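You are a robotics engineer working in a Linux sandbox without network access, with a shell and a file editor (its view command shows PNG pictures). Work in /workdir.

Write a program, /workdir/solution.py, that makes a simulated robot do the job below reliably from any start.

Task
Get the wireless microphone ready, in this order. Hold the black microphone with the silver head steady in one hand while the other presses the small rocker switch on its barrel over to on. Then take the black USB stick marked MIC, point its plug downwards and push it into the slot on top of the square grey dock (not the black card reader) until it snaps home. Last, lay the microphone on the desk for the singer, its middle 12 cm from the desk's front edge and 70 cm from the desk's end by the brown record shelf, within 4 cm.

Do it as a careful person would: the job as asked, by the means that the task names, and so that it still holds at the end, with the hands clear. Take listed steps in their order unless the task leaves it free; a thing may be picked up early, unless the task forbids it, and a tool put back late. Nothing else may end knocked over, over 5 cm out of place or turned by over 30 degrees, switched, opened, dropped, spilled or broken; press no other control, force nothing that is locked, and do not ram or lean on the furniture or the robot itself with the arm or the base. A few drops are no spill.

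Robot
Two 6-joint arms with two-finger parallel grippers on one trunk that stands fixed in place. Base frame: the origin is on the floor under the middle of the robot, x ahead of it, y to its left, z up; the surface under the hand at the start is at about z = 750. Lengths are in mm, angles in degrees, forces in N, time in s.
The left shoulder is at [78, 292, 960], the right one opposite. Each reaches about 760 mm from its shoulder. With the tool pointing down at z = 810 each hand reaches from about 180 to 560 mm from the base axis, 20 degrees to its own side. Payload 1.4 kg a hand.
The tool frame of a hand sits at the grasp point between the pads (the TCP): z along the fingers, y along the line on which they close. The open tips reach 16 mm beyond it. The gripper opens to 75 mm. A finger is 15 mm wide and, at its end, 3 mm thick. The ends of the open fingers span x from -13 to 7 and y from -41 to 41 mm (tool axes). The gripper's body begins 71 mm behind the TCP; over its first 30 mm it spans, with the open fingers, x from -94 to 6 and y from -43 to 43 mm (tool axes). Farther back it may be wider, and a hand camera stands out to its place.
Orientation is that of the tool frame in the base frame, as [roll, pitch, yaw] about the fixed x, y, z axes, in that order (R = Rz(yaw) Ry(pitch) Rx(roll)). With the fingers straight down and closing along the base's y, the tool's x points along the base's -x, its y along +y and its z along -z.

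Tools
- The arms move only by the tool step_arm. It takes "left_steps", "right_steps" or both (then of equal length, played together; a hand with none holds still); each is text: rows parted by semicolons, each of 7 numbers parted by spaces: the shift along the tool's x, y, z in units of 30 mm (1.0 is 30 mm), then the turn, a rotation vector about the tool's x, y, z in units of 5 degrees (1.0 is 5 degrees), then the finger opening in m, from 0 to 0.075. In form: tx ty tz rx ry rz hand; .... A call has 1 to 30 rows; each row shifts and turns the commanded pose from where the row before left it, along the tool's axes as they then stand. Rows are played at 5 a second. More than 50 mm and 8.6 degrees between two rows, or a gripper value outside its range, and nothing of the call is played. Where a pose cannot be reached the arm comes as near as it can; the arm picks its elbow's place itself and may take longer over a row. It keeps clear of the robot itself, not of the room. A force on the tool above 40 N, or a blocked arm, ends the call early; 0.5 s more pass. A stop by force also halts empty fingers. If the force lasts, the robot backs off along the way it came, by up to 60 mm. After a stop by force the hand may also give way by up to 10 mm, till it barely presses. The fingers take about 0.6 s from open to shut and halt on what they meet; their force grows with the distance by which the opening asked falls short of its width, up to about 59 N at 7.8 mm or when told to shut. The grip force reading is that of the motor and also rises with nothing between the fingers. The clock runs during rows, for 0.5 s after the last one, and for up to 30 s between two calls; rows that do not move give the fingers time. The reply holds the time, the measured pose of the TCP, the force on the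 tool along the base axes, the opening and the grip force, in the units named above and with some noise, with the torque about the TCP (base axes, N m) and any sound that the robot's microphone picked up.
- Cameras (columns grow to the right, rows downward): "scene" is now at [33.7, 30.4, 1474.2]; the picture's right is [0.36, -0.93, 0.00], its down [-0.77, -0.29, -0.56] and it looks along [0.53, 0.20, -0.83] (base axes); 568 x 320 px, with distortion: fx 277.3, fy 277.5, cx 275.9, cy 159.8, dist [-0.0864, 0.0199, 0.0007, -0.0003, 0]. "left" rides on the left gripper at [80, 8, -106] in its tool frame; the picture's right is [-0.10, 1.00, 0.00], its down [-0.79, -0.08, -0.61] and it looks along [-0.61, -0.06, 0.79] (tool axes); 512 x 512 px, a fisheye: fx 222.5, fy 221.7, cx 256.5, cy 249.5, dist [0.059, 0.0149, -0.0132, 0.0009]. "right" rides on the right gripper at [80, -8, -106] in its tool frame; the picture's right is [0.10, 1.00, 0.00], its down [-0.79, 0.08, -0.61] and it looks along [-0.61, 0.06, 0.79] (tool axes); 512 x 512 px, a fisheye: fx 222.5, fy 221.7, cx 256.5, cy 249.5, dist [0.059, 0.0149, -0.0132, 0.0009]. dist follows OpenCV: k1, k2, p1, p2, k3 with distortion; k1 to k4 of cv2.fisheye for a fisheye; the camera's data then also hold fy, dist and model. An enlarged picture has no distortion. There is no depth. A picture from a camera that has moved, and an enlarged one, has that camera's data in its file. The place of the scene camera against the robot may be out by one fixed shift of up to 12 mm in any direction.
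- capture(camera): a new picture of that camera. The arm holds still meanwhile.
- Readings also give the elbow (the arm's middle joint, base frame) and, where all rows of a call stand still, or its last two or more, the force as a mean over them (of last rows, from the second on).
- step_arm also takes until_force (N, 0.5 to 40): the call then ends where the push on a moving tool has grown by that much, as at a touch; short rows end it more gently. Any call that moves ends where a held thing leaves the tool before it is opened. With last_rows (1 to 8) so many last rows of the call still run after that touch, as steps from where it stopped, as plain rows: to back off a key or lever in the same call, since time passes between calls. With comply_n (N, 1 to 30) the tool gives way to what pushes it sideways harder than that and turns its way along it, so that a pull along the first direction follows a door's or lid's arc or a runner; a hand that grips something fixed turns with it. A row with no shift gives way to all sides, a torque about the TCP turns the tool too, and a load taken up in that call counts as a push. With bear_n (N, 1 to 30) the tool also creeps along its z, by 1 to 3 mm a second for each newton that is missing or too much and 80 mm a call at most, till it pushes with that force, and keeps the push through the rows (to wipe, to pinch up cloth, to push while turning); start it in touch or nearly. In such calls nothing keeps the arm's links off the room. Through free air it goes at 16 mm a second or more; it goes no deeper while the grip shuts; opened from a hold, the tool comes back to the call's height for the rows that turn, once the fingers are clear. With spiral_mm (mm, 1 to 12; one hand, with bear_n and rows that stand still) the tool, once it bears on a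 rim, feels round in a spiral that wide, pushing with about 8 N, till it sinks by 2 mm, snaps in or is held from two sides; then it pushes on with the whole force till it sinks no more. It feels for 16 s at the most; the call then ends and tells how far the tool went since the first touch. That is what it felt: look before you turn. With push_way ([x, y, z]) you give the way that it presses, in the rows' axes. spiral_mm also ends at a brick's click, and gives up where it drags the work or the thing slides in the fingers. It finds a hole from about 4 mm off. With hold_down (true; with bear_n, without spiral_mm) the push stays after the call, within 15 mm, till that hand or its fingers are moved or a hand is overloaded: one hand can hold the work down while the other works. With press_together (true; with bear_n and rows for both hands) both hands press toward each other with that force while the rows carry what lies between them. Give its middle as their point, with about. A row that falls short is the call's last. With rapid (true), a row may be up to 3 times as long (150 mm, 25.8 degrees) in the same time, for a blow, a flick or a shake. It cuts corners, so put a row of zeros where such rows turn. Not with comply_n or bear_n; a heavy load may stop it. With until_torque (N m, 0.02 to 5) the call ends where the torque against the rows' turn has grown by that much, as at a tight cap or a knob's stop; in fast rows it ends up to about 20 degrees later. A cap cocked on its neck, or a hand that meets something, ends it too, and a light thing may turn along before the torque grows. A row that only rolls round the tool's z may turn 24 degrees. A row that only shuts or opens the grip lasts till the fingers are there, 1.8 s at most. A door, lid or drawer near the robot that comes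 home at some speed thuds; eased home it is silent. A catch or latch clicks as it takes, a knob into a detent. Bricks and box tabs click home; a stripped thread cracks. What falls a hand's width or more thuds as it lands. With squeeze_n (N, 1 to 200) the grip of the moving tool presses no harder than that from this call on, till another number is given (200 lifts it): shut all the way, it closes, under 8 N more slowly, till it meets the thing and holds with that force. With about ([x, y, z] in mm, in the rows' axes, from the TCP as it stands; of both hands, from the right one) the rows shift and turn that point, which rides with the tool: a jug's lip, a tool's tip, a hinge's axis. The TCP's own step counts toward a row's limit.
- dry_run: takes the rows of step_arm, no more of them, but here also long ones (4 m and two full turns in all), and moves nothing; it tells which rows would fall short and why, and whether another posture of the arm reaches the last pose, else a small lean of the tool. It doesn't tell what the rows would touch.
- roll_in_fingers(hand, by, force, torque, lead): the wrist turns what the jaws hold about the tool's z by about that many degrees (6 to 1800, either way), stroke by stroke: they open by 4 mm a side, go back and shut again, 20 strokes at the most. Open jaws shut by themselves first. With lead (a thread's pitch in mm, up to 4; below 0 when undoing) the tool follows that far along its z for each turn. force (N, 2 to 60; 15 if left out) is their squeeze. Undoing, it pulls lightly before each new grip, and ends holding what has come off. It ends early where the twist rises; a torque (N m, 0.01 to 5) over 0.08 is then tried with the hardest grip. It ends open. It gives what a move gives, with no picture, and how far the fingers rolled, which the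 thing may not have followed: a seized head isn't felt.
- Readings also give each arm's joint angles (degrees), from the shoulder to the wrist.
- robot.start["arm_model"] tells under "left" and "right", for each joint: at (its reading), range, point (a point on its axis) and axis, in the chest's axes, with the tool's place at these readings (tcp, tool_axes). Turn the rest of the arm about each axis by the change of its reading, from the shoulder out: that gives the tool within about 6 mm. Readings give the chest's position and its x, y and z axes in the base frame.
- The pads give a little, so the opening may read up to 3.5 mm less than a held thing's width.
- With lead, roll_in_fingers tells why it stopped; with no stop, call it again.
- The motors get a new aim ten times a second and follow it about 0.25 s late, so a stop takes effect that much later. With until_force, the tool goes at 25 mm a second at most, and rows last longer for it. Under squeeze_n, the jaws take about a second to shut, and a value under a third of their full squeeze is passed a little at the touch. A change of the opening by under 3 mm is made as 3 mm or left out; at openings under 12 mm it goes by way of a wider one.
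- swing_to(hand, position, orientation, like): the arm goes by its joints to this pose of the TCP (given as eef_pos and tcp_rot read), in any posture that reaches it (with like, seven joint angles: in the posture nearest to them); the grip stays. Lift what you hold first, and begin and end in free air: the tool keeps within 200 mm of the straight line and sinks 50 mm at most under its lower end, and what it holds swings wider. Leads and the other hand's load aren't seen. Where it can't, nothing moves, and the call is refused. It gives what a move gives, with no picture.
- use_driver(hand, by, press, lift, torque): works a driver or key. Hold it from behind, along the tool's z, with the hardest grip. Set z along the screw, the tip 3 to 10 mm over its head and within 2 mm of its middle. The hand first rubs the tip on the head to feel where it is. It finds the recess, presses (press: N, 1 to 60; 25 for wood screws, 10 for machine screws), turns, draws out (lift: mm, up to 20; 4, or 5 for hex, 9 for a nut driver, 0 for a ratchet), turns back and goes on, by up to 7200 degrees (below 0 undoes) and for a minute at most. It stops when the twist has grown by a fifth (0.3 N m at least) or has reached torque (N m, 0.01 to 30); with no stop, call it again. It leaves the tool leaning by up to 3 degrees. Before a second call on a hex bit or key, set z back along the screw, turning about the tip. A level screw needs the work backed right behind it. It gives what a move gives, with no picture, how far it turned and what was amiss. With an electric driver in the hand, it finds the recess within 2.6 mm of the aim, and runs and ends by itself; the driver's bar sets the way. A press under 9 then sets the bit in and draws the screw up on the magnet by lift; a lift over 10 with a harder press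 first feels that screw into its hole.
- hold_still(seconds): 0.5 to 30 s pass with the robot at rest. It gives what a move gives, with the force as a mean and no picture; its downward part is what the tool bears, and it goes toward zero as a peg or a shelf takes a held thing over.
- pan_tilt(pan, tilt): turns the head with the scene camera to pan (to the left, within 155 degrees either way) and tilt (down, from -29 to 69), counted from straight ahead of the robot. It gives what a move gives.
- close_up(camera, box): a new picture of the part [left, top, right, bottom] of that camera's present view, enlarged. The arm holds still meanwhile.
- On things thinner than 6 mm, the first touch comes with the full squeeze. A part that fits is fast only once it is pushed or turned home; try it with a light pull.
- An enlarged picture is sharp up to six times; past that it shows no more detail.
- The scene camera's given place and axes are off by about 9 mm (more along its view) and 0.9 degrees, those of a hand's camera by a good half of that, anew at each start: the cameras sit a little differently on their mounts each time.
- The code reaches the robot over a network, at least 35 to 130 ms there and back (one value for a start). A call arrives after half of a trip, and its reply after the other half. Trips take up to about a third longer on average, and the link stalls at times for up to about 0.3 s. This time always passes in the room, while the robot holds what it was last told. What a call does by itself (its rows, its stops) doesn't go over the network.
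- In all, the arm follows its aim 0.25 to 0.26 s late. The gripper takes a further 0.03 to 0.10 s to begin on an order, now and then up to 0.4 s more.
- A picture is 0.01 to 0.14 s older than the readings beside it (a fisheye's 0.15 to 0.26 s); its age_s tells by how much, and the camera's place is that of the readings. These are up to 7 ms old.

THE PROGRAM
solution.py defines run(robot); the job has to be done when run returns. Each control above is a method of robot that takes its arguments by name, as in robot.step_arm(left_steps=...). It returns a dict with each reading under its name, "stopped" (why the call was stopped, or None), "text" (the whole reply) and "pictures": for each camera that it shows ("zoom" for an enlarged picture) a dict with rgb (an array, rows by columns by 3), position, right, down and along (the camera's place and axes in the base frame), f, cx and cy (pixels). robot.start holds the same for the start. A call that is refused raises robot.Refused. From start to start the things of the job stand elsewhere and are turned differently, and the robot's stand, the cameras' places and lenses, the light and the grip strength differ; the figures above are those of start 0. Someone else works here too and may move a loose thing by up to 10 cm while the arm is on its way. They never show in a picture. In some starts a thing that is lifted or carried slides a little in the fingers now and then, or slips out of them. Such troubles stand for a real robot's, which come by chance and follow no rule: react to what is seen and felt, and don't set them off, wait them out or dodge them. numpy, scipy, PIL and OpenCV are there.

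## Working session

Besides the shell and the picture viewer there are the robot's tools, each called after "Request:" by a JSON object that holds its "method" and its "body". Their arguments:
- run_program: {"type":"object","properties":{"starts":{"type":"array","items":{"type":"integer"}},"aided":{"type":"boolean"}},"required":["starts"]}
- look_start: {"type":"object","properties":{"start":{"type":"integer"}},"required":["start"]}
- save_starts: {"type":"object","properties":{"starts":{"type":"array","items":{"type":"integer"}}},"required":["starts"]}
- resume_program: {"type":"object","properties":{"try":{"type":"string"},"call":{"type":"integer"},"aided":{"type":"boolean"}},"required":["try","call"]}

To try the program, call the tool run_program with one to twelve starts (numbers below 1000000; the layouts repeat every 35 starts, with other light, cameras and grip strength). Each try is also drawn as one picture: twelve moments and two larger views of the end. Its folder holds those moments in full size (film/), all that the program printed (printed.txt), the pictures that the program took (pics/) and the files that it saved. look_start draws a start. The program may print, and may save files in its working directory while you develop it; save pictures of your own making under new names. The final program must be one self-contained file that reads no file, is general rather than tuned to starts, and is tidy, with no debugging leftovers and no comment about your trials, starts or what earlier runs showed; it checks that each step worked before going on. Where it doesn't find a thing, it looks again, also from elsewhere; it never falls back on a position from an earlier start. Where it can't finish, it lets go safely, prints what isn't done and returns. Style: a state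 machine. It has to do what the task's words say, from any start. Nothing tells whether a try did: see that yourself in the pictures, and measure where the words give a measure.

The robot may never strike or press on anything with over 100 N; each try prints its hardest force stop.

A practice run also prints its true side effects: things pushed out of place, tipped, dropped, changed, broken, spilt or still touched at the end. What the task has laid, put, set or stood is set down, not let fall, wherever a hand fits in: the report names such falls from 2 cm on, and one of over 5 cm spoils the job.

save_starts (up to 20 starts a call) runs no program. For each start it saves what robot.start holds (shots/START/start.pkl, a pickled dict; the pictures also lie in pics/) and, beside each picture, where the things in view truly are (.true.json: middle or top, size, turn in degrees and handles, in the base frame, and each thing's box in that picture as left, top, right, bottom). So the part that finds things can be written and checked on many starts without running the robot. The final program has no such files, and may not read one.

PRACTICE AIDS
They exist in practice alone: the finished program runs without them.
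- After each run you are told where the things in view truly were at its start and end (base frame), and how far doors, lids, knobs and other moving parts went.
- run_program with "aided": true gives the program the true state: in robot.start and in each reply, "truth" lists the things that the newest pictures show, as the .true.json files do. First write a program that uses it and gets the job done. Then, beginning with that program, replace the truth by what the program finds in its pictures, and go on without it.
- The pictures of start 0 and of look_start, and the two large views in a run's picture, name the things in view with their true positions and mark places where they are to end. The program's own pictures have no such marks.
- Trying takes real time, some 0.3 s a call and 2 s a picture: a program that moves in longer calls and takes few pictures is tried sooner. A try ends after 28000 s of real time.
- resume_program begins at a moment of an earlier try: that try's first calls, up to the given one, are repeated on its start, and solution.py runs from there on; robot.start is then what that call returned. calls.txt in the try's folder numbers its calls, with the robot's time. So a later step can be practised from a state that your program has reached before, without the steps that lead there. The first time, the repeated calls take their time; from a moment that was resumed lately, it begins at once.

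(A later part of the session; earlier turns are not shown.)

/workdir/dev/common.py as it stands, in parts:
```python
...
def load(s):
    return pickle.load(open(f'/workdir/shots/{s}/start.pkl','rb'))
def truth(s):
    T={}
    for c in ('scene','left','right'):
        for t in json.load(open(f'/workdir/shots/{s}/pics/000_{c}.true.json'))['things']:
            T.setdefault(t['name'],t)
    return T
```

View /workdir/dev/v.png

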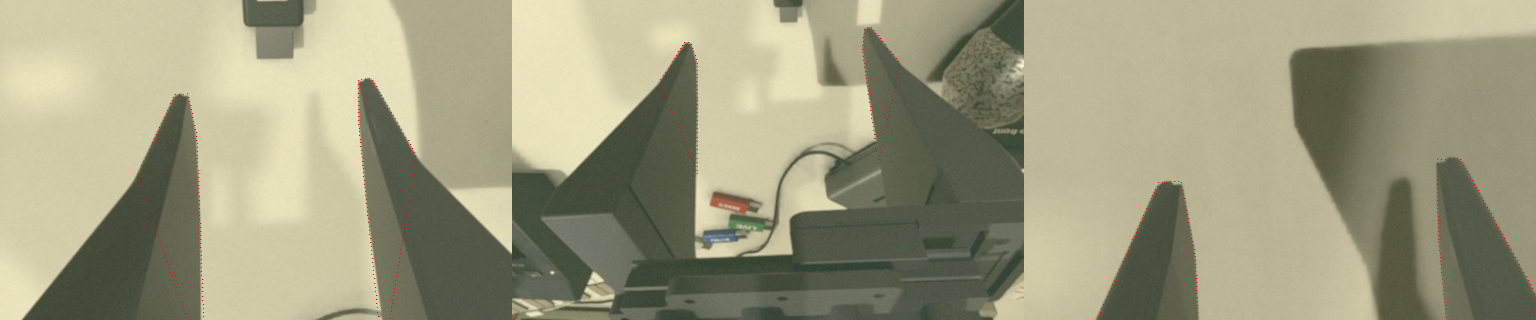

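```bash
cd /workdir; ls dev runs; cat dev/vis.py
```

```text
dev:
calib.py
common.py
dbg.py
dockfit.pkl
e1.py
e2.py
e3.py
ik.py
kin.py
m0.png
m18.png
m27.png
m9.png
mont.py
shapes.py
v.png
v2.png
vis.py
xlib.py

runs:
002_start1
004_start0
005_start1
005_start10
005_start11
005_start12
005_start2
005_start3
005_start4
005_start5
005_start6
005_start7
005_start8
005_start9
006_start0
007_start0
008_start0
import cv2
import numpy as np
from scipy.spatial.transform import Rotation

UP = np.array([0.0, 0.0, 1.0])


def unit(v):
    return v / np.linalg.norm(v, axis=-1, keepdims=True)


def heading(degrees):
    return np.array([np.cos(np.radians(degrees)), np.sin(np.radians(degrees)), 0.0])


class Pose:
    """A rigid transform: place p (mm) and axes R (columns)."""

    def __init__(self, p=(0, 0, 0), R=np.eye(3)):
        self.p, self.R = np.array(p, float), np.array(R, float)

    def __matmul__(self, other):
        if isinstance(other, Pose):
            return Pose(self.p + self.R @ other.p, self.R @ other.R)
        return np.asarray(other, float) @ self.R.T + self.p

    def inv(self):
        return Pose(-self.R.T @ self.p, self.R.T)

    def moved(self, shift, turn=(0, 0, 0)):
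        """Shifted, and turned about its own origin (base axes; mm, degrees)."""
        return Pose(self.p + shift, Rotation.from_rotvec(turn, degrees=True).as_matrix() @ self.R)

    def way_to(self, other):
        """The shift and turn that lead to the other pose."""
        return other.p - self.p, Rotation.from_matrix(other.R @ self.R.T).as_rotvec(degrees=True)


class View:
    """A picture with its camera."""

    def __init__(self, picture, offset=0.0):
        self.rgb = picture["rgb"]
        self.eye = np.asarray(picture["position"], float) + offset
        self.axes = np.array([picture["right"], picture["down"], picture["along"]], float)
        self.focal = np.array([picture["f"], picture.get("fy", picture["f"])])
        self.centre = np.array([picture["cx"], picture["cy"]])
        self.model, self.dist = picture.get("model"), picture.get("dist")
        self.grey = self.rgb.astype(np.float32).mean(axis=2)
        self.level = cv2.GaussianBlur(np.sqrt(self.grey + 4), (0, 0), 0.8)

    def project(self, points):
        q = (np.asarray(points, float) - self.eye) @ self.axes.T
        r = np.maximum(np.hypot(q[..., 0], q[..., 1]), 1e-9)
        if self.model == "fisheye":
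            t = np.arctan2(r, q[..., 2])
            bent = t * np.polyval([*self.dist[::-1], 1], t * t)
        else:
            bent = r / np.maximum(q[..., 2], 1e-3)
            if self.model:
                bent = bent * np.polyval([self.dist[1], self.dist[0], 1], bent * bent)
        return q[..., :2] * (bent / r)[..., None] * self.focal + self.centre

    def ray(self, uv):
        """The line of sight through a pixel of an enlarged picture."""
        return unit(np.append((uv - self.centre) / self.focal, 1.0) @ self.axes)

    def sample(self, image, uv):
        uv = np.asarray(uv, np.float32)
        flat = uv.reshape(-1, uv.shape[-2], 2)
        out = cv2.remap(image, flat[..., 0], flat[..., 1], cv2.INTER_LINEAR, borderMode=cv2.BORDER_REPLICATE)
        return out.reshape(uv.shape[:-1] + image.shape[2:])

    def shows(self, uv, margin=2):
        size = np.array(self.grey.shape[::-1])
        return np.all((uv >= margin) & (uv <= size - 1 - margin), axis=-1)

    def pixels_per_mm(self, point):
        return self.focal[0] / np.linalg.norm(point - self.eye)


def rounded_box(low, high, radius=0.0):
    """Points whose hull is a box with rounded edges."""
    low, high = np.array(low, float), np.array(high, float)
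    a, b = np.meshgrid(np.radians(np.linspace(0, 90, 5)), np.radians(np.linspace(0, 90, 5)))
    octant = np.stack([np.cos(a) * np.cos(b), np.sin(a) * np.cos(b), np.sin(b)], -1).reshape(-1, 3)
    signs = np.array([[x, y, z] for x in (-1, 1) for y in (-1, 1) for z in (-1, 1)])
    reach = (high - low) / 2 - radius + radius * octant
    return np.unique(((low + high) / 2 + signs[:, None] * reach).reshape(-1, 3), axis=0)


def inside(uv, polygon, margin=0.0):
    """Which pixels lie in a convex polygon that has been widened by the margin."""
    side = unit(np.roll(polygon, -1, 0) - polygon)
    gap = uv[:, None] - polygon
    return np.all(gap[..., 0] * side[:, 1] - gap[..., 1] * side[:, 0] < margin, axis=1)


def hull(view, points):
    uv = view.project(points)
    order = cv2.convexHull(uv.astype(np.float32), returnPoints=False)[:, 0]
    return order, uv[order]


def trace(points, uv, spacing):
    """Even samples along a closed line, with their outward normals in the picture."""
    points, uv = np.vstack([points, points[:1]]), np.vstack([uv, uv[:1]])
    step = np.diff(uv, axis=0)
    length = np.hypot(*step.T) + 1e-9
    run = np.concatenate([[0], np.cumsum(length)])
    at = np.arange(spacing / 2, run[-1], spacing)
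    k = np.searchsorted(run, at) - 1
    part = ((at - run[k]) / length[k])[:, None]
    sense = np.sign(np.sum(uv[:-1, 0] * uv[1:, 1] - uv[1:, 0] * uv[:-1, 1]))
    normal = sense * step[k, ::-1] * [1, -1] / length[k, None]
    return points[k] * (1 - part) + points[k + 1] * part, normal


class Shape:
    """Convex solids and printed marks. Each has a tone: +1 darker than its surround, -1 lighter, 0 either."""

    def __init__(self, solids, marks=()):
        self.solids, self.marks = solids, marks

    def edges(self, view, pose, spacing, covers=()):
        hulls = [hull(view, pose @ points) for points, _ in self.solids]
        found = []
        for i, ((points, tone), (order, uv)) in enumerate(zip(self.solids, hulls)):
            X, normal = trace(points[order], uv, spacing)
            at = view.project(pose @ X)
            free = np.ones(len(X), bool)
            for j, (_, other) in enumerate(hulls):
                if j != i:
                    free &= ~inside(at, other, 1.0)
            found.append((X[free], normal[free], np.full(free.sum(), tone), np.full(free.sum(), i)))
        for i, (line, facing, tone) in enumerate(self.marks, len(self.solids)):
            if unit(view.eye - pose @ line[0]) @ pose.R @ facing > 0.15:
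                X, normal = trace(line, view.project(pose @ line), spacing)
                found.append((X, normal, np.full(len(X), tone), np.full(len(X), i)))
        X, normal, tone, part = (np.concatenate(column) for column in zip(*found))
        at = view.project(pose @ X)
        free = np.ones(len(X), bool)
        for cover in covers:
            free &= ~inside(at, hull(view, cover)[1], 4.0)
        return X[free], normal[free], tone[free], part[free]


def nearest_edges(view, uv, normal, tone, reach):
    """For each sample: how far along its normal the best edge lies, and how strong that is."""
    s = np.arange(-reach - 1.5, reach + 1.6, 0.5)
    profile = view.sample(view.level, uv[:, None] + s[:, None] * normal[:, None])
    slope = (profile[:, 4:] - profile[:, :-4]) / 2
    slope = np.where(tone[:, None] == 0, np.abs(slope), slope * tone[:, None])
    s, left, mid, right = s[3:-3], slope[:, :-2], slope[:, 1:-1], slope[:, 2:]
    merit = np.sqrt(np.maximum(mid, 0)) * np.exp(-0.5 * (s / reach) ** 2) * ((mid >= left) & (mid > right))
    rows, k = np.arange(len(uv)), merit.argmax(axis=1)
    left, mid, right = left[rows, k], mid[rows, k], right[rows, k]
    fine = 0.25 * (left - right) / np.minimum(left - 2 * mid + right, -1e-6)
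    return s[k] + np.clip(fine, -0.5, 0.5), np.where(merit[rows, k] > 0, mid, 0)


def refine(view, shape, pose, spread, reaches=(2, 1.4, 1, 0.7, 0.5), covers=(), guess=None, axes=np.eye(3)):
    """Fits the shape's edges to the picture. spread: how far the guess may be off (mm, degrees; along axes)."""
    guess = guess or pose
    prior = np.kron(np.eye(2), axes.T) / np.array(spread, float)[:, None]
    for reach in np.maximum(2, np.array(reaches) * view.pixels_per_mm(pose.p)):
        X, normal, tone, _ = shape.edges(view, pose, 4.0, covers)
        uv = view.project(pose @ X)
        X, uv, normal, tone = (column[view.shows(uv)] for column in (X, uv, normal, tone))
        if len(X) < 12:
            return pose, 0.0
        gap, strength = nearest_edges(view, uv, normal, tone, reach)
        slope = np.column_stack([
            np.sum((view.project(pose.moved(d[:3], d[3:]) @ X) - uv) * normal, axis=1) / 0.01
            for d in 0.01 * np.eye(6)])
        trust = np.clip(strength / 0.4, 0, 1)
        off, step = np.concatenate(guess.way_to(pose)), np.zeros(6)
        for width in (reach, reach / 2, reach / 3, reach / 4):
            weight = trust / (1 + ((gap - slope @ step) / width) ** 2) ** 2 / max(4.0, reach ** 2)
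            system = slope.T @ (slope * weight[:, None]) + prior.T @ prior
            step = np.linalg.solve(system, slope.T @ (gap * weight) - prior.T @ prior @ off)
        pose = pose.moved(step[:3], step[3:])
    return pose, float(np.mean(np.clip(strength / 0.2, 0, 1) * (np.abs(gap - slope @ step) < 1.2)))


def search(view, shape, guesses, radius, keep=4, grain=1.2, on_desk=False):
    """Slides each guess over the picture by up to radius (mm); gives the poses whose edges agree best."""
    density = view.pixels_per_mm(np.mean([guess.p for guess in guesses], axis=0))
    scale = min(1.0, 1 / (grain * density))
    small = cv2.GaussianBlur(cv2.resize(view.level, None, fx=scale, fy=scale, interpolation=cv2.INTER_AREA), (0, 0), 1)
    down, right = np.gradient(small)
    r = int(radius * density * scale) + 1
    right, down = (np.pad(g / (np.hypot(right, down) + 0.25), 2 * r) for g in (right, down))
    found = []
    for guess in guesses:
        X, normal, tone, _ = shape.edges(view, guess, 2.5 / scale)
        corners = np.rint((view.project(guess @ X) + 0.5) * scale - 0.5).astype(int) + r
        total = np.zeros((2 * r + 1, 2 * r + 1), np.float32)
        for (u, v), (nu, nv), sign in zip(corners, normal.astype(np.float32), tone):
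            if 0 <= u < right.shape[1] - 2 * r and 0 <= v < right.shape[0] - 2 * r:
                window = np.s_[v:v + 2 * r + 1, u:u + 2 * r + 1]
                agree = nu * right[window] + nv * down[window]
                total += np.abs(agree) if sign == 0 else agree if sign > 0 else -agree
        v, u = np.unravel_index(total.argmax(), total.shape)
        sight = view.ray(view.project(guess.p) + (np.array([u, v]) - r) / scale)
        gap = guess.p - view.eye
        place = view.eye + sight * (gap[2] / sight[2] if on_desk else np.linalg.norm(gap))
        found.append((total.max() / max(len(X), 1), Pose(place, guess.R)))
    return [pose for _, pose in sorted(found, key=lambda item: -item[0])[:keep]]


def flat(place, yaw):
    return Pose(place, Rotation.from_euler("z", yaw, degrees=True).as_matrix())


def locate(view, shape, guess, spread, radius, covers=(), axes=np.eye(3), tries=50):
    """The pose near the guess that fits the picture best, and the share of its edges that were found."""
    dice = np.random.default_rng(0)
    best, score = guess, -1.0
    for share, count in ((1.0, tries), (0.4, tries // 2)):
        draws = np.vstack([np.zeros(6), dice.uniform(-1.5, 1.5, (count, 6))]) * spread * share
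        guesses = [best.moved(axes @ d[:3], axes @ d[3:]) for d in draws]
        for start in search(view, shape, guesses, radius, keep=3, grain=0.8):
            pose, fit = refine(view, shape, start, spread, covers=covers, guess=guess, axes=axes)
            if fit > score:
                best, score = pose, fit
        radius = 5
    return best, score
```

```bash
cd /workdir; cat dev/xlib.py dev/shapes.py dev/ik.py dev/dbg.py dev/common.py dev/calib.py
```

```text
import numpy as np, pickle, time
from scipy.spatial.transform import Rotation as Rot
np.set_printoptions(precision=1,suppress=True,linewidth=200)
UP=np.array([0,0,1.])
def rv(v): return Rot.from_rotvec(v).as_matrix()
def hz(a): a=np.radians(a); return np.array([np.cos(a),np.sin(a),0])
def tool(az,lean):
    h=hz(az); l=np.radians(lean); z=-UP*np.cos(l)-h*np.sin(l); x=h*np.cos(l)-UP*np.sin(l)
    return np.column_stack([x,np.cross(z,x),z])
class X:
    def __init__(s,robot):
        s.robot=robot; s.r=robot.start; s.open={'left':75,'right':75}; s.log=[]; s.T={}; s.up(s.r)
        for h in s.open: s.open[h]=75 if s.r[h+'_finger_force']<3 else 0
    def up(s,r):
        if 'left_eef_pos' in r: s.r=r
        for t in r.get('truth',[]): s.T[t['name']]=t
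        return r
    def pose(s,h): return np.array(s.r[h+'_eef_pos']),Rot.from_euler('xyz',s.r[h+'_tcp_rot'],degrees=True).as_matrix()
    def extra(s,r):
        std=('t:','eef_pos','tcp_rot','ft_force','moment','_opening','finger_force','joint angles','elbow','chest','head pan','joints allow')
        return [l for l in r['text'].split('\n') if not any(k in l[:30] for k in std[1:]) and not l.startswith('t:')]
    def move(s,h,p,R=None,op=None,step=40,n=None,**kw):
        p0,R0=s.pose(h); R=R0 if R is None else R
        if op is not None: s.open[h]=op
        w=Rot.from_matrix(R0.T@R).as_rotvec(); d=np.array(p)-p0
        n=n or int(max(1,np.ceil(np.linalg.norm(d)/step),np.ceil(np.degrees(np.linalg.norm(w))/8)))
        rows=[' '.join(f'{v:.4f}' for v in [*((R0@rv(w*i/n)).T@d/n/30),*(np.degrees(w)/n/5),s.open[h]/1000]) for i in range(n)]
        for i in range(0,n,30):
            r=s.up(s.robot.step_arm(**{h+'_steps':';'.join(rows[i:i+30])},**kw))
            if s.extra(r) or r['stopped']: print(h,s.extra(r),r['stopped'])
        return r
    def grip(s,h,op,n=3,**kw):
        s.open[h]=op; r=s.up(s.robot.step_arm(**{h+'_steps':';'.join([f'0 0 0 0 0 0 {op/1000}']*n)},**kw)); print('grip',h,r[h+'_opening'],r[h+'_finger_force'],s.extra(r)); return r
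    def swing(s,h,p,R):
        return s.up(s.robot.swing_to(hand=h,position=list(map(float,p)),orientation=Rot.from_matrix(R).as_euler('xyz',degrees=True).tolist()))
    def cap(s,c,tag=''):
        r=s.robot.capture(camera=c); s.up(r); s.log.append((tag,c,r['pictures'][c],dict(s.r,pictures=None),r.get('truth'))); return r['pictures'][c]
    def zoom(s,c,box,tag=''):
        r=s.robot.close_up(camera=c,box=[int(v) for v in box]); s.up(r); s.log.append((tag,c+'z',r['pictures']['zoom'],dict(s.r,pictures=None),r.get('truth'))); return r['pictures']['zoom']
    def save(s): pickle.dump((s.T,s.log),open('log.pkl','wb'))
    def park(s):
        for h in ('left','right'):
            p,R=s.pose(h)
            if p[2]<950: s.move(h,p+[-70,0,120])
        s.swing('left',[250,470,1030],tool(180,0)); s.swing('right',[230,-500,1030],tool(180,0))
def px(p,X):
    d=np.array(X)-p['position']; x,y,z=d@p['right'],d@p['down'],d@p['along']
    if p.get('model')=='fisheye':
        r=np.hypot(x,y); t=np.arctan2(r,z); k=p['dist']; t=t*(1+k[0]*t**2+k[1]*t**4+k[2]*t**6+k[3]*t**8); return p['cx']+p['f']*t*x/r,p['cy']+p['fy']*t*y/r
    return p['cx']+p['f']*x/z,p['cy']+p['f']*y/z
def box(uv,w,h=None): h=h or w; return [uv[0]-w/2,uv[1]-h/2,uv[0]+w/2,uv[1]+h/2]
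from vis import *
M=[(0,0),(1.75,0),(1.75,7.9),(3.8,0),(5.3,0),(7.35,7.9),(7.35,0),(9.1,0),(9.1,9.5),(6.4,9.5),(4.55,2.6),(2.7,9.5),(0,9.5)]
I=[(10.8,0),(12.7,0),(12.7,9.5),(10.8,9.5)]
def C(cx,ro,ri,rvo,rvi):
    a=np.radians(np.linspace(32,328,17)); 
    return [(cx+ro*np.cos(t),4.75+rvo*np.sin(t)) for t in a]+[(cx+ri*np.cos(t),4.75+rvi*np.sin(t)) for t in a[::-1]]
def make_stick(p):
    x0,xb,w,t,r,pl,pw,pt,tx,ty,sx,sy,cx,ro,ri,rvo,rvi,tz=p
    marks=[(np.array([(tx-u*sx/10,ty-(v-4.75)*sy/10,tz) for u,v in L]),UP,-1) for L in (M,I,C(cx,ro,ri,rvo,rvi))]
    return Shape([(rounded_box([x0,-w,-t],[xb,w,t],r),1),(rounded_box([xb-1,-pw,-pt],[pl,pw,pt]),1)],marks)
SP=[-27,15,9.5,4.5,1.5,27,6,2.25,5.5,0,10.05,9.7,18.43,4.73,2.56,5.0,3.16,4.6]
ST=make_stick(SP)
def make_dock(p):
    w,zb,r,sx,sy,sw,sh=p
    return Shape([(rounded_box([-w,-w,zb],[w,w,0],r),1)],[(np.array([(sx+a*sw,sy+b*sh,0) for a,b in ((-1,-1),(1,-1),(1,1),(-1,1))]),UP,1)])
DP=[35,-27,6,0,0,6.5,2.7]
import numpy as np
LO=np.array([-148,-88,2,-88,2,-118.]); HI=np.array([173,118,175,88,178,118.])
FA=np.hypot(245,60); FB=np.arctan2(60,245)
def ik(side,p,R):
    """joints (deg, right-arm convention) or None"""
    x,z=R[:,0],R[:,2]
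    W=p-166.3*z-44*x-np.array([60,300*side,960])
    q1=np.arctan2(W[1],W[0]); e=np.array([np.cos(q1),np.sin(q1),0]); n=np.array([-e[1],e[0],0]); up=np.array([0,0,1.])
    zo=z@n; d=z-zo*n; d/=np.linalg.norm(d)
    q5=np.degrees(np.arcsin(zo))
    P=W-74.1*d; r=P@e-20; h=P[2]; L=np.hypot(r,h)
    c=(264**2+FA**2-L*L)/(2*264*FA)
    if abs(c)>1: return None
    g=np.arccos(c); a=np.arctan2(h,r)+np.arccos((264**2+L*L-FA**2)/(2*264*L))
    f=a-(np.pi-g)-FB
    q2=90-np.degrees(a); q3=np.degrees(a-f); q4=np.degrees(f-np.arctan2(d[2],d@e)); q4=(q4+180)%360-180
    x0=np.cross(n,d); y0=np.cross(z,x0)
    q6=np.degrees(np.arctan2(x@y0,x@x0))
    return np.array([np.degrees(q1),q2,q3,q4,90+q5,q6])
def margin(q):
    if q is None: return -99
    m=np.minimum(q-LO,HI-q); m[2]=min(m[2],q[2]-14)
    return m.min()
import json, glob, pickle, cv2, numpy as np
def pic(path):
    d=json.load(open(path[:-4]+'.json')); d['rgb']=cv2.imread(path)[:,:,::-1].copy(); return d
def draw(view,shape,pose,covers=(),sc=1,im=None,col=(0,0,255),gamma=0.7):
    if im is None:
        im=(255*(view.rgb[:,:,::-1]/255.)**gamma).astype(np.uint8); im=cv2.resize(im,None,fx=sc,fy=sc,interpolation=cv2.INTER_CUBIC)
    X=shape.edges(view,pose,4.0,covers)[0]
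    for u in view.project(pose@X): 
        u=(u+0.5)*sc-0.5; im[int(np.clip(round(u[1]),0,im.shape[0]-1)),int(np.clip(round(u[0]),0,im.shape[1]-1))]=col
    return im
def ortho(view,pose,x0,x1,y0,y1,z,res):
    xs=np.arange(x0,x1,res); ys=np.arange(y1,y0,-res); Xg,Yg=np.meshgrid(xs,ys)
    return view.sample(view.rgb,view.project(pose@np.stack([Xg,Yg,Xg*0+z],-1)))
def tile(ims,cols):
    H=max(i.shape[0] for i in ims); W=max(i.shape[1] for i in ims)
    ims=[cv2.copyMakeBorder(i,0,H-i.shape[0],0,W-i.shape[1],0) for i in ims]
    while len(ims)%cols: ims.append(ims[0]*0)
    return np.vstack([np.hstack(ims[i:i+cols]) for i in range(0,len(ims),cols)])
import pickle, json, numpy as np, cv2
def load(s):
    return pickle.load(open(f'/workdir/shots/{s}/start.pkl','rb'))
def truth(s):
    T={}
    for c in ('scene','left','right'):
        for t in json.load(open(f'/workdir/shots/{s}/pics/000_{c}.true.json'))['things']:
            T.setdefault(t['name'],t)
    return T
from vis import *
from scipy.optimize import least_squares
def outline(view,shape,pose):
    out=[hull(view,pose@p)[1] for p,_ in shape.solids]+[view.project(pose@l) for l,_,_ in shape.marks]
    return out
def sdist(e,poly):
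    a=poly; b=np.roll(poly,-1,0); d=b-a; L=(d*d).sum(1)+1e-12
    t=np.clip(((e[:,None]-a)*d).sum(2)/L,0,1); q=e[:,None]-(a+t[...,None]*d); dist=np.hypot(q[...,0],q[...,1]); k=dist.argmin(1); r=np.arange(len(e))
    return dist[r,k]*np.sign(q[r,k,0]*d[k,1]-q[r,k,1]*d[k,0])
def calibrate(make,par,sig,views,poses,spreads,iters=4,reach=(5,4,3,2.5),covers=None):
    par0=np.array(par,float); par=par0.copy(); g0=list(poses); poses=list(poses)
    for it in range(iters):
        sh=make(par); data=[]
        for i,v in enumerate(views):
            cv=covers[i] if covers else ()
            poses[i],sc=refine(v,sh,poses[i],spreads[i],reaches=(reach[it]/v.pixels_per_mm(poses[i].p),)*2,guess=g0[i],covers=cv)
            X,n,tone,part=sh.edges(v,poses[i],4.0,cv); uv=v.project(poses[i]@X); gap,st=nearest_edges(v,uv,n,tone,reach[it]); ok=(st>0.12)&v.shows(uv)
            data.append(((uv+gap[:,None]*n)[ok],part[ok]))
        def res_view(i,sh,d):
            pose=poses[i].moved(d[:3],d[3:]); o=outline(views[i],sh,pose); e,part=data[i]; r=np.zeros(len(e))
            for k in np.unique(part): r[part==k]=sdist(e[part==k],o[k])
            return np.concatenate([r,np.concatenate(g0[i].way_to(pose))/spreads[i]])
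        m=len(par); N=len(views)
        for gn in range(2):
            sh=make(par); shs=[make(par+0.02*np.eye(m)[j]) for j in range(m)]
            H=np.zeros((m+6*N,m+6*N)); b=np.zeros(m+6*N); rr=[]
            for i in range(N):
                r=res_view(i,sh,np.zeros(6)); J=np.column_stack([(res_view(i,s,np.zeros(6))-r)/0.02 for s in shs]+[(res_view(i,sh,0.02*d)-r)/0.02 for d in np.eye(6)])
                w=1/(1+(r/0.8)**2)**2; w[-6:]=1; w[np.abs(J).max(1)>200]=0; idx=np.r_[0:m,m+6*i:m+6*i+6]
                H[np.ix_(idx,idx)]+=J.T@(J*w[:,None]); b[idx]-=J.T@(r*w); rr.append(np.median(np.abs(r)))
            H[:m,:m]+=np.diag(1/np.array(sig)**2); b[:m]-=(par-par0)/np.array(sig)**2
            d=np.linalg.solve(H,b); par=par+d[:m]
            poses=[p.moved(d[m+6*i:m+6*i+3],d[m+6*i+3:m+6*i+6]) for i,p in enumerate(poses)]
        print(it,np.round(par,2),np.round(np.mean(rr),3))
    return par,poses
```

View /workdir/start0/pics/000_scene.png

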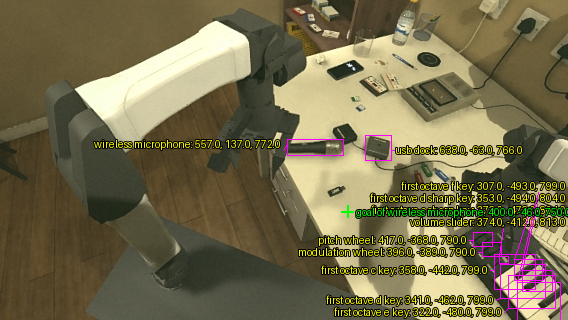

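```bash
cd /workdir; ls runs/005_start1 runs/005_start1/pics runs/004_start0 runs/004_start0/pics runs/008_start0; cat dev/e3.py; python3 -c "
import sys; sys.path.insert(0,'dev')
from common import *
T=truth(0)
for k,v in T.items(): print(k,{a:b for a,b in v.items() if a not in('name','box')})
"
```

```text
runs/004_start0:
calls.txt
film
film.png
pics
printed.txt
solution.py

runs/004_start0/pics:
000_left.json
000_left.png
000_right.json
000_right.png
000_scene.json
000_scene.png
004_scene.json
004_scene.png
005_zoom.json
005_zoom.png
006_zoom.json
006_zoom.png
007_zoom.json
007_zoom.png

runs/005_start1:
calls.txt
film
film.png
log.pkl
pics
printed.txt
solution.py

runs/005_start1/pics:
000_left.json
000_left.png
000_right.json
000_right.png
000_scene.json
000_scene.png
006_scene.json
006_scene.png
007_zoom.json
007_zoom.png
008_zoom.json
008_zoom.png
009_zoom.json
009_zoom.png

runs/008_start0:
calls.txt
film
film.png
log.pkl
pics
printed.txt
solution.py
def run(robot):
    x=X(robot); x.park(); x.up(robot.pan_tilt(pan=0,tilt=54))
    m=np.array(x.T['wireless microphone']['centre']); st=m+[-112,-116,-18]; d=np.array(x.T['usb dock']['centre']); sw=np.array(x.T['microphone switch']['centre'])
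    def views(h,target,poses,tag,w):
        for az,lean,cam in poses:
            R=tool(az,lean); P=np.array(target)+cam-R@[80,0,-106]
            try: x.swing(h,P,R)
            except robot.Refused as e: print(tag,az,lean,e); continue
            x.up(robot.hold_still(seconds=1.0)); p=x.cap(h,tag+'f')
            for ww in w: x.zoom(h,box(px(p,target),ww),tag)
    views('left',st,[(135,0,[0,0,190]),(135,30,hz(135)*60+[0,0,110]),(135,45,hz(135)*130+[0,0,70]),(205,35,hz(205)*100+[0,0,100])],'stick',[130])
    views('left',m,[(150,30,hz(150)*20+[0,0,170]),(180,40,hz(195)*150+[0,0,90])],'mic',[300])
    x.zoom('left',box(px(x.log[-2][2],sw),86),'sw')
    x.swing('left',[250,470,1030],tool(180,0))
    views('right',d,[(200,45,hz(200)*40+[0,0,150]),(182,50,hz(182)*170+[0,0,70]),(230,45,hz(230)*130+[0,0,110])],'dock',[170])
    x.swing('right',[230,-500,1030],tool(180,0))
    # touch the desk to find the tips' true reach
    x.swing('left',st+[-45,-67,60],tool(135,0)); x.grip('left',30,n=4)
    x.cap('left','touchf'); x.zoom('left',box((256,240),240),'touch')
    r=x.move('left',st+[-45,-67,-20],until_force=6); print(x.pose('left')[0],r['left_ft_force'])
    x.up(robot.hold_still(seconds=1.0)); print(x.pose('left')[0],x.r['left_tcp_rot'],x.r['left_ft_force'])
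    x.cap('left','touchf'); x.zoom('left',box((256,240),240),'touch'); x.zoom('left',box((256,235),90),'touch')
    for k in range(4):
        x.move('left',x.pose('left')[0]-[0,0,3],x.pose('left')[1]); print(x.pose('left')[0],x.r['left_tcp_rot'],x.r['left_ft_force'],x.r['left_joint angles'])
    x.move('left',x.pose('left')[0]+[0,0,60])
    x.save()
wireless microphone {'centre': [557.0, 137.0, 772.0], 'size': [51.0, 51.0, 196.0], 'yaw': -135.0, 'tilt': 86, 'foot_top_z': [736.0, 808.0]}
microphone switch {'centre': [552.0, 159.0, 787.0], 'handles': [[554.0, 155.0, 792.0]], 'moves': 'turns', 'axis': [0.93, 0.34, -0.16], 'pivot': [552.0, 159.0, 786.0], 'now': -10.0, 'shut_open': [-10.0, 10.0]}
usb dock {'centre': [638.0, -63.0, 766.0], 'size': [70.0, 70.0, 28.0], 'yaw': 92.0, 'tilt': 4, 'foot_top_z': [750.0, 783.0]}
desk front {'top': [173.0, -315.0, 750.0], 'size': [1960.0, 260.0], 'yaw': -135.0}
pitch wheel {'centre': [417.0, -368.0, 790.0], 'handles': [[417.0, -368.0, 819.0]], 'moves': 'turns', 'axis': [0.69, 0.72, 0.0], 'pivot': [417.0, -368.0, 790.0], 'now': -0.0, 'shut_open': [-40.0, 40.0]}
modulation wheel {'centre': [396.0, -389.0, 790.0], 'handles': [[383.0, -377.0, 812.0]], 'moves': 'turns', 'axis': [0.69, 0.72, 0.0], 'pivot': [397.0, -389.0, 790.0], 'now': -0.0, 'shut_open': [0.0, 80.0]}
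volume slider {'centre': [374.0, -412.0, 813.0], 'handles': [[374.0, -412.0, 814.0]], 'moves': 'slides', 'axis': [0.72, -0.69, 0.03], 'now': 22.0, 'shut_open': [0.0, 44.0]}
octave down button {'centre': [461.0, -409.0, 807.0], 'handles': [[461.0, -409.0, 810.0]], 'moves': 'slides', 'axis': [0.02, -0.02, -1.0], 'now': -0.0, 'shut_open': [0.0, 2.0]}
octave up button {'centre': [440.0, -431.0, 807.0], 'handles': [[440.0, -431.0, 810.0]], 'moves': 'slides', 'axis': [0.02, -0.02, -1.0], 'now': -0.0, 'shut_open': [0.0, 2.0]}
first octave c key {'centre': [358.0, -442.0, 799.0], 'handles': [[330.0, -418.0, 805.0]], 'moves': 'turns', 'axis': [-0.69, -0.72, 0.0], 'pivot': [444.0, -511.0, 799.0], 'now': -0.0, 'shut_open': [0.0, 3.0]}
midi keyboard power switch {'centre': [418.0, -454.0, 808.0], 'handles': [[412.0, -449.0, 810.0]], 'moves': 'turns', 'axis': [-0.69, -0.72, 0.0], 'pivot': [418.0, -454.0, 807.0], 'now': 10.0, 'shut_open': [-10.0, 10.0]}
first octave d key {'centre': [341.0, -462.0, 799.0], 'handles': [[313.0, -436.0, 805.0]], 'moves': 'turns', 'axis': [-0.69, -0.72, 0.0], 'pivot': [444.0, -511.0, 799.0], 'now': -0.0, 'shut_open': [0.0, 3.0]}
first octave c sharp key {'centre': [373.0, -473.0, 804.0], 'handles': [[357.0, -457.0, 816.0]], 'moves': 'turns', 'axis': [-0.69, -0.72, 0.0], 'pivot': [444.0, -511.0, 799.0], 'now': -0.0, 'shut_open': [0.0, 3.0]}
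first octave e key {'centre': [322.0, -480.0, 799.0], 'handles': [[297.0, -453.0, 805.0]], 'moves': 'turns', 'axis': [-0.69, -0.72, 0.0], 'pivot': [444.0, -511.0, 799.0], 'now': -0.0, 'shut_open': [0.0, 3.0]}
first octave d sharp key {'centre': [353.0, -494.0, 804.0], 'handles': [[337.0, -478.0, 816.0]], 'moves': 'turns', 'axis': [-0.69, -0.72, 0.0], 'pivot': [444.0, -511.0, 799.0], 'now': -0.0, 'shut_open': [0.0, 3.0]}
first octave f key {'centre': [307.0, -493.0, 799.0], 'handles': [[280.0, -470.0, 805.0]], 'moves': 'turns', 'axis': [-0.69, -0.72, 0.0], 'pivot': [444.0, -511.0, 799.0], 'now': -0.0, 'shut_open': [0.0, 3.0]}
```

```bash
cd /workdir; python3 - <<'E'
import cv2,numpy as np
ims=[cv2.resize(cv2.imread(f'runs/005_start{s}/pics/006_scene.png'),None,fx=1.3,fy=1.3,interpolation=cv2.INTER_CUBIC) for s in (1,2,4,11)]
cv2.imwrite('dev/v.png',np.vstack([np.hstack(ims[:2]),np.hstack(ims[2:])]))
ims=[cv2.imread(f'runs/005_start{s}/pics/00{k}_zoom.png') for s in (1,11) for k in (7,8,9)]
cv2.imwrite('dev/v2.png',np.vstack([np.hstack(ims[:3]),np.hstack(ims[3:])]))
E
```

```text
[ WARN:0@0.033] global loadsave.cpp:275 findDecoder imread_('runs/005_start2/pics/006_scene.png'): can't open/read file: check file path/integrity
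Traceback (most recent call last):
  File "<stdin>", line 2, in <module>
cv2.error: OpenCV(4.12.0) /io/opencv/modules/imgproc/src/resize.cpp:4208: error: (-215:Assertion failed) !ssize.empty() in function 'resize'
```

View /workdir/dev/v.png

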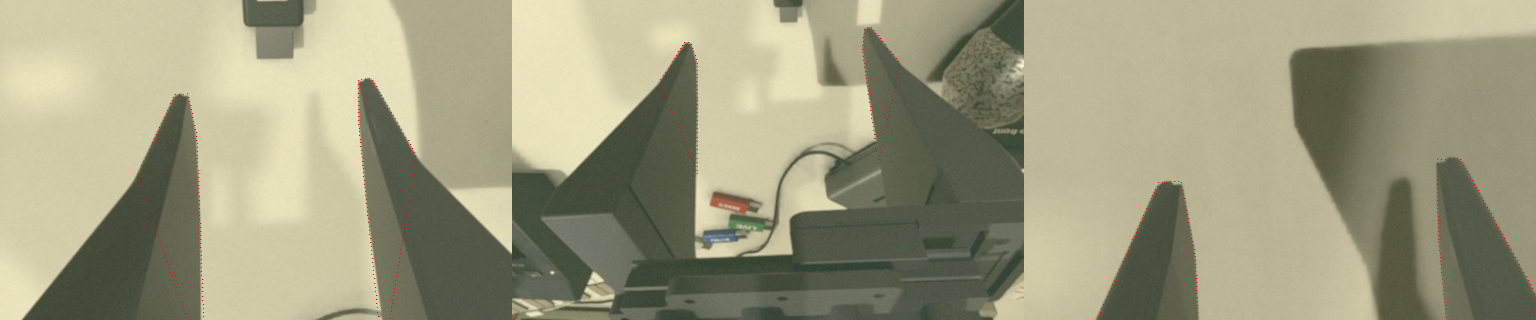

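View /workdir/dev/v2.png

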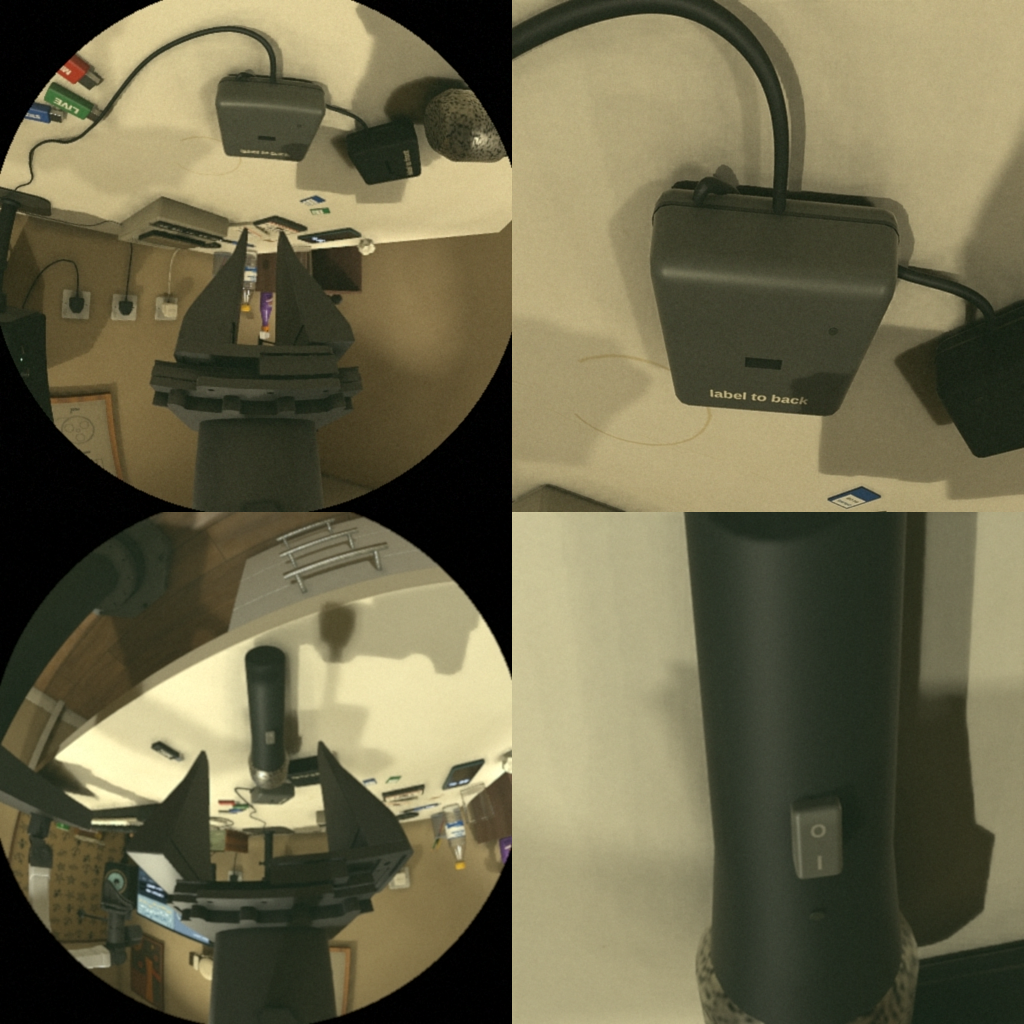

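```bash
cd /workdir; python3 - <<'E'
import cv2,numpy as np,pickle
L={s:pickle.load(open(f'runs/005_start{s}/log.pkl','rb')) for s in (1,2,4,11)}
ims=[cv2.resize(L[s][1][0]['pictures']['scene']['rgb'][:,:,::-1],None,fx=1.3,fy=1.3,interpolation=cv2.INTER_CUBIC) for s in L]
cv2.imwrite('dev/v.png',np.vstack([np.hstack(ims[:2]),np.hstack(ims[2:])]))
ims=[L[s][1][k]['pictures']['zoom']['rgb'][:,:,::-1] for s in (1,11) for k in (1,2,3)]
cv2.imwrite('dev/v2.png',np.vstack([np.hstack(ims[:3]),np.hstack(ims[3:])]))
E
```

```text
(no output)
```

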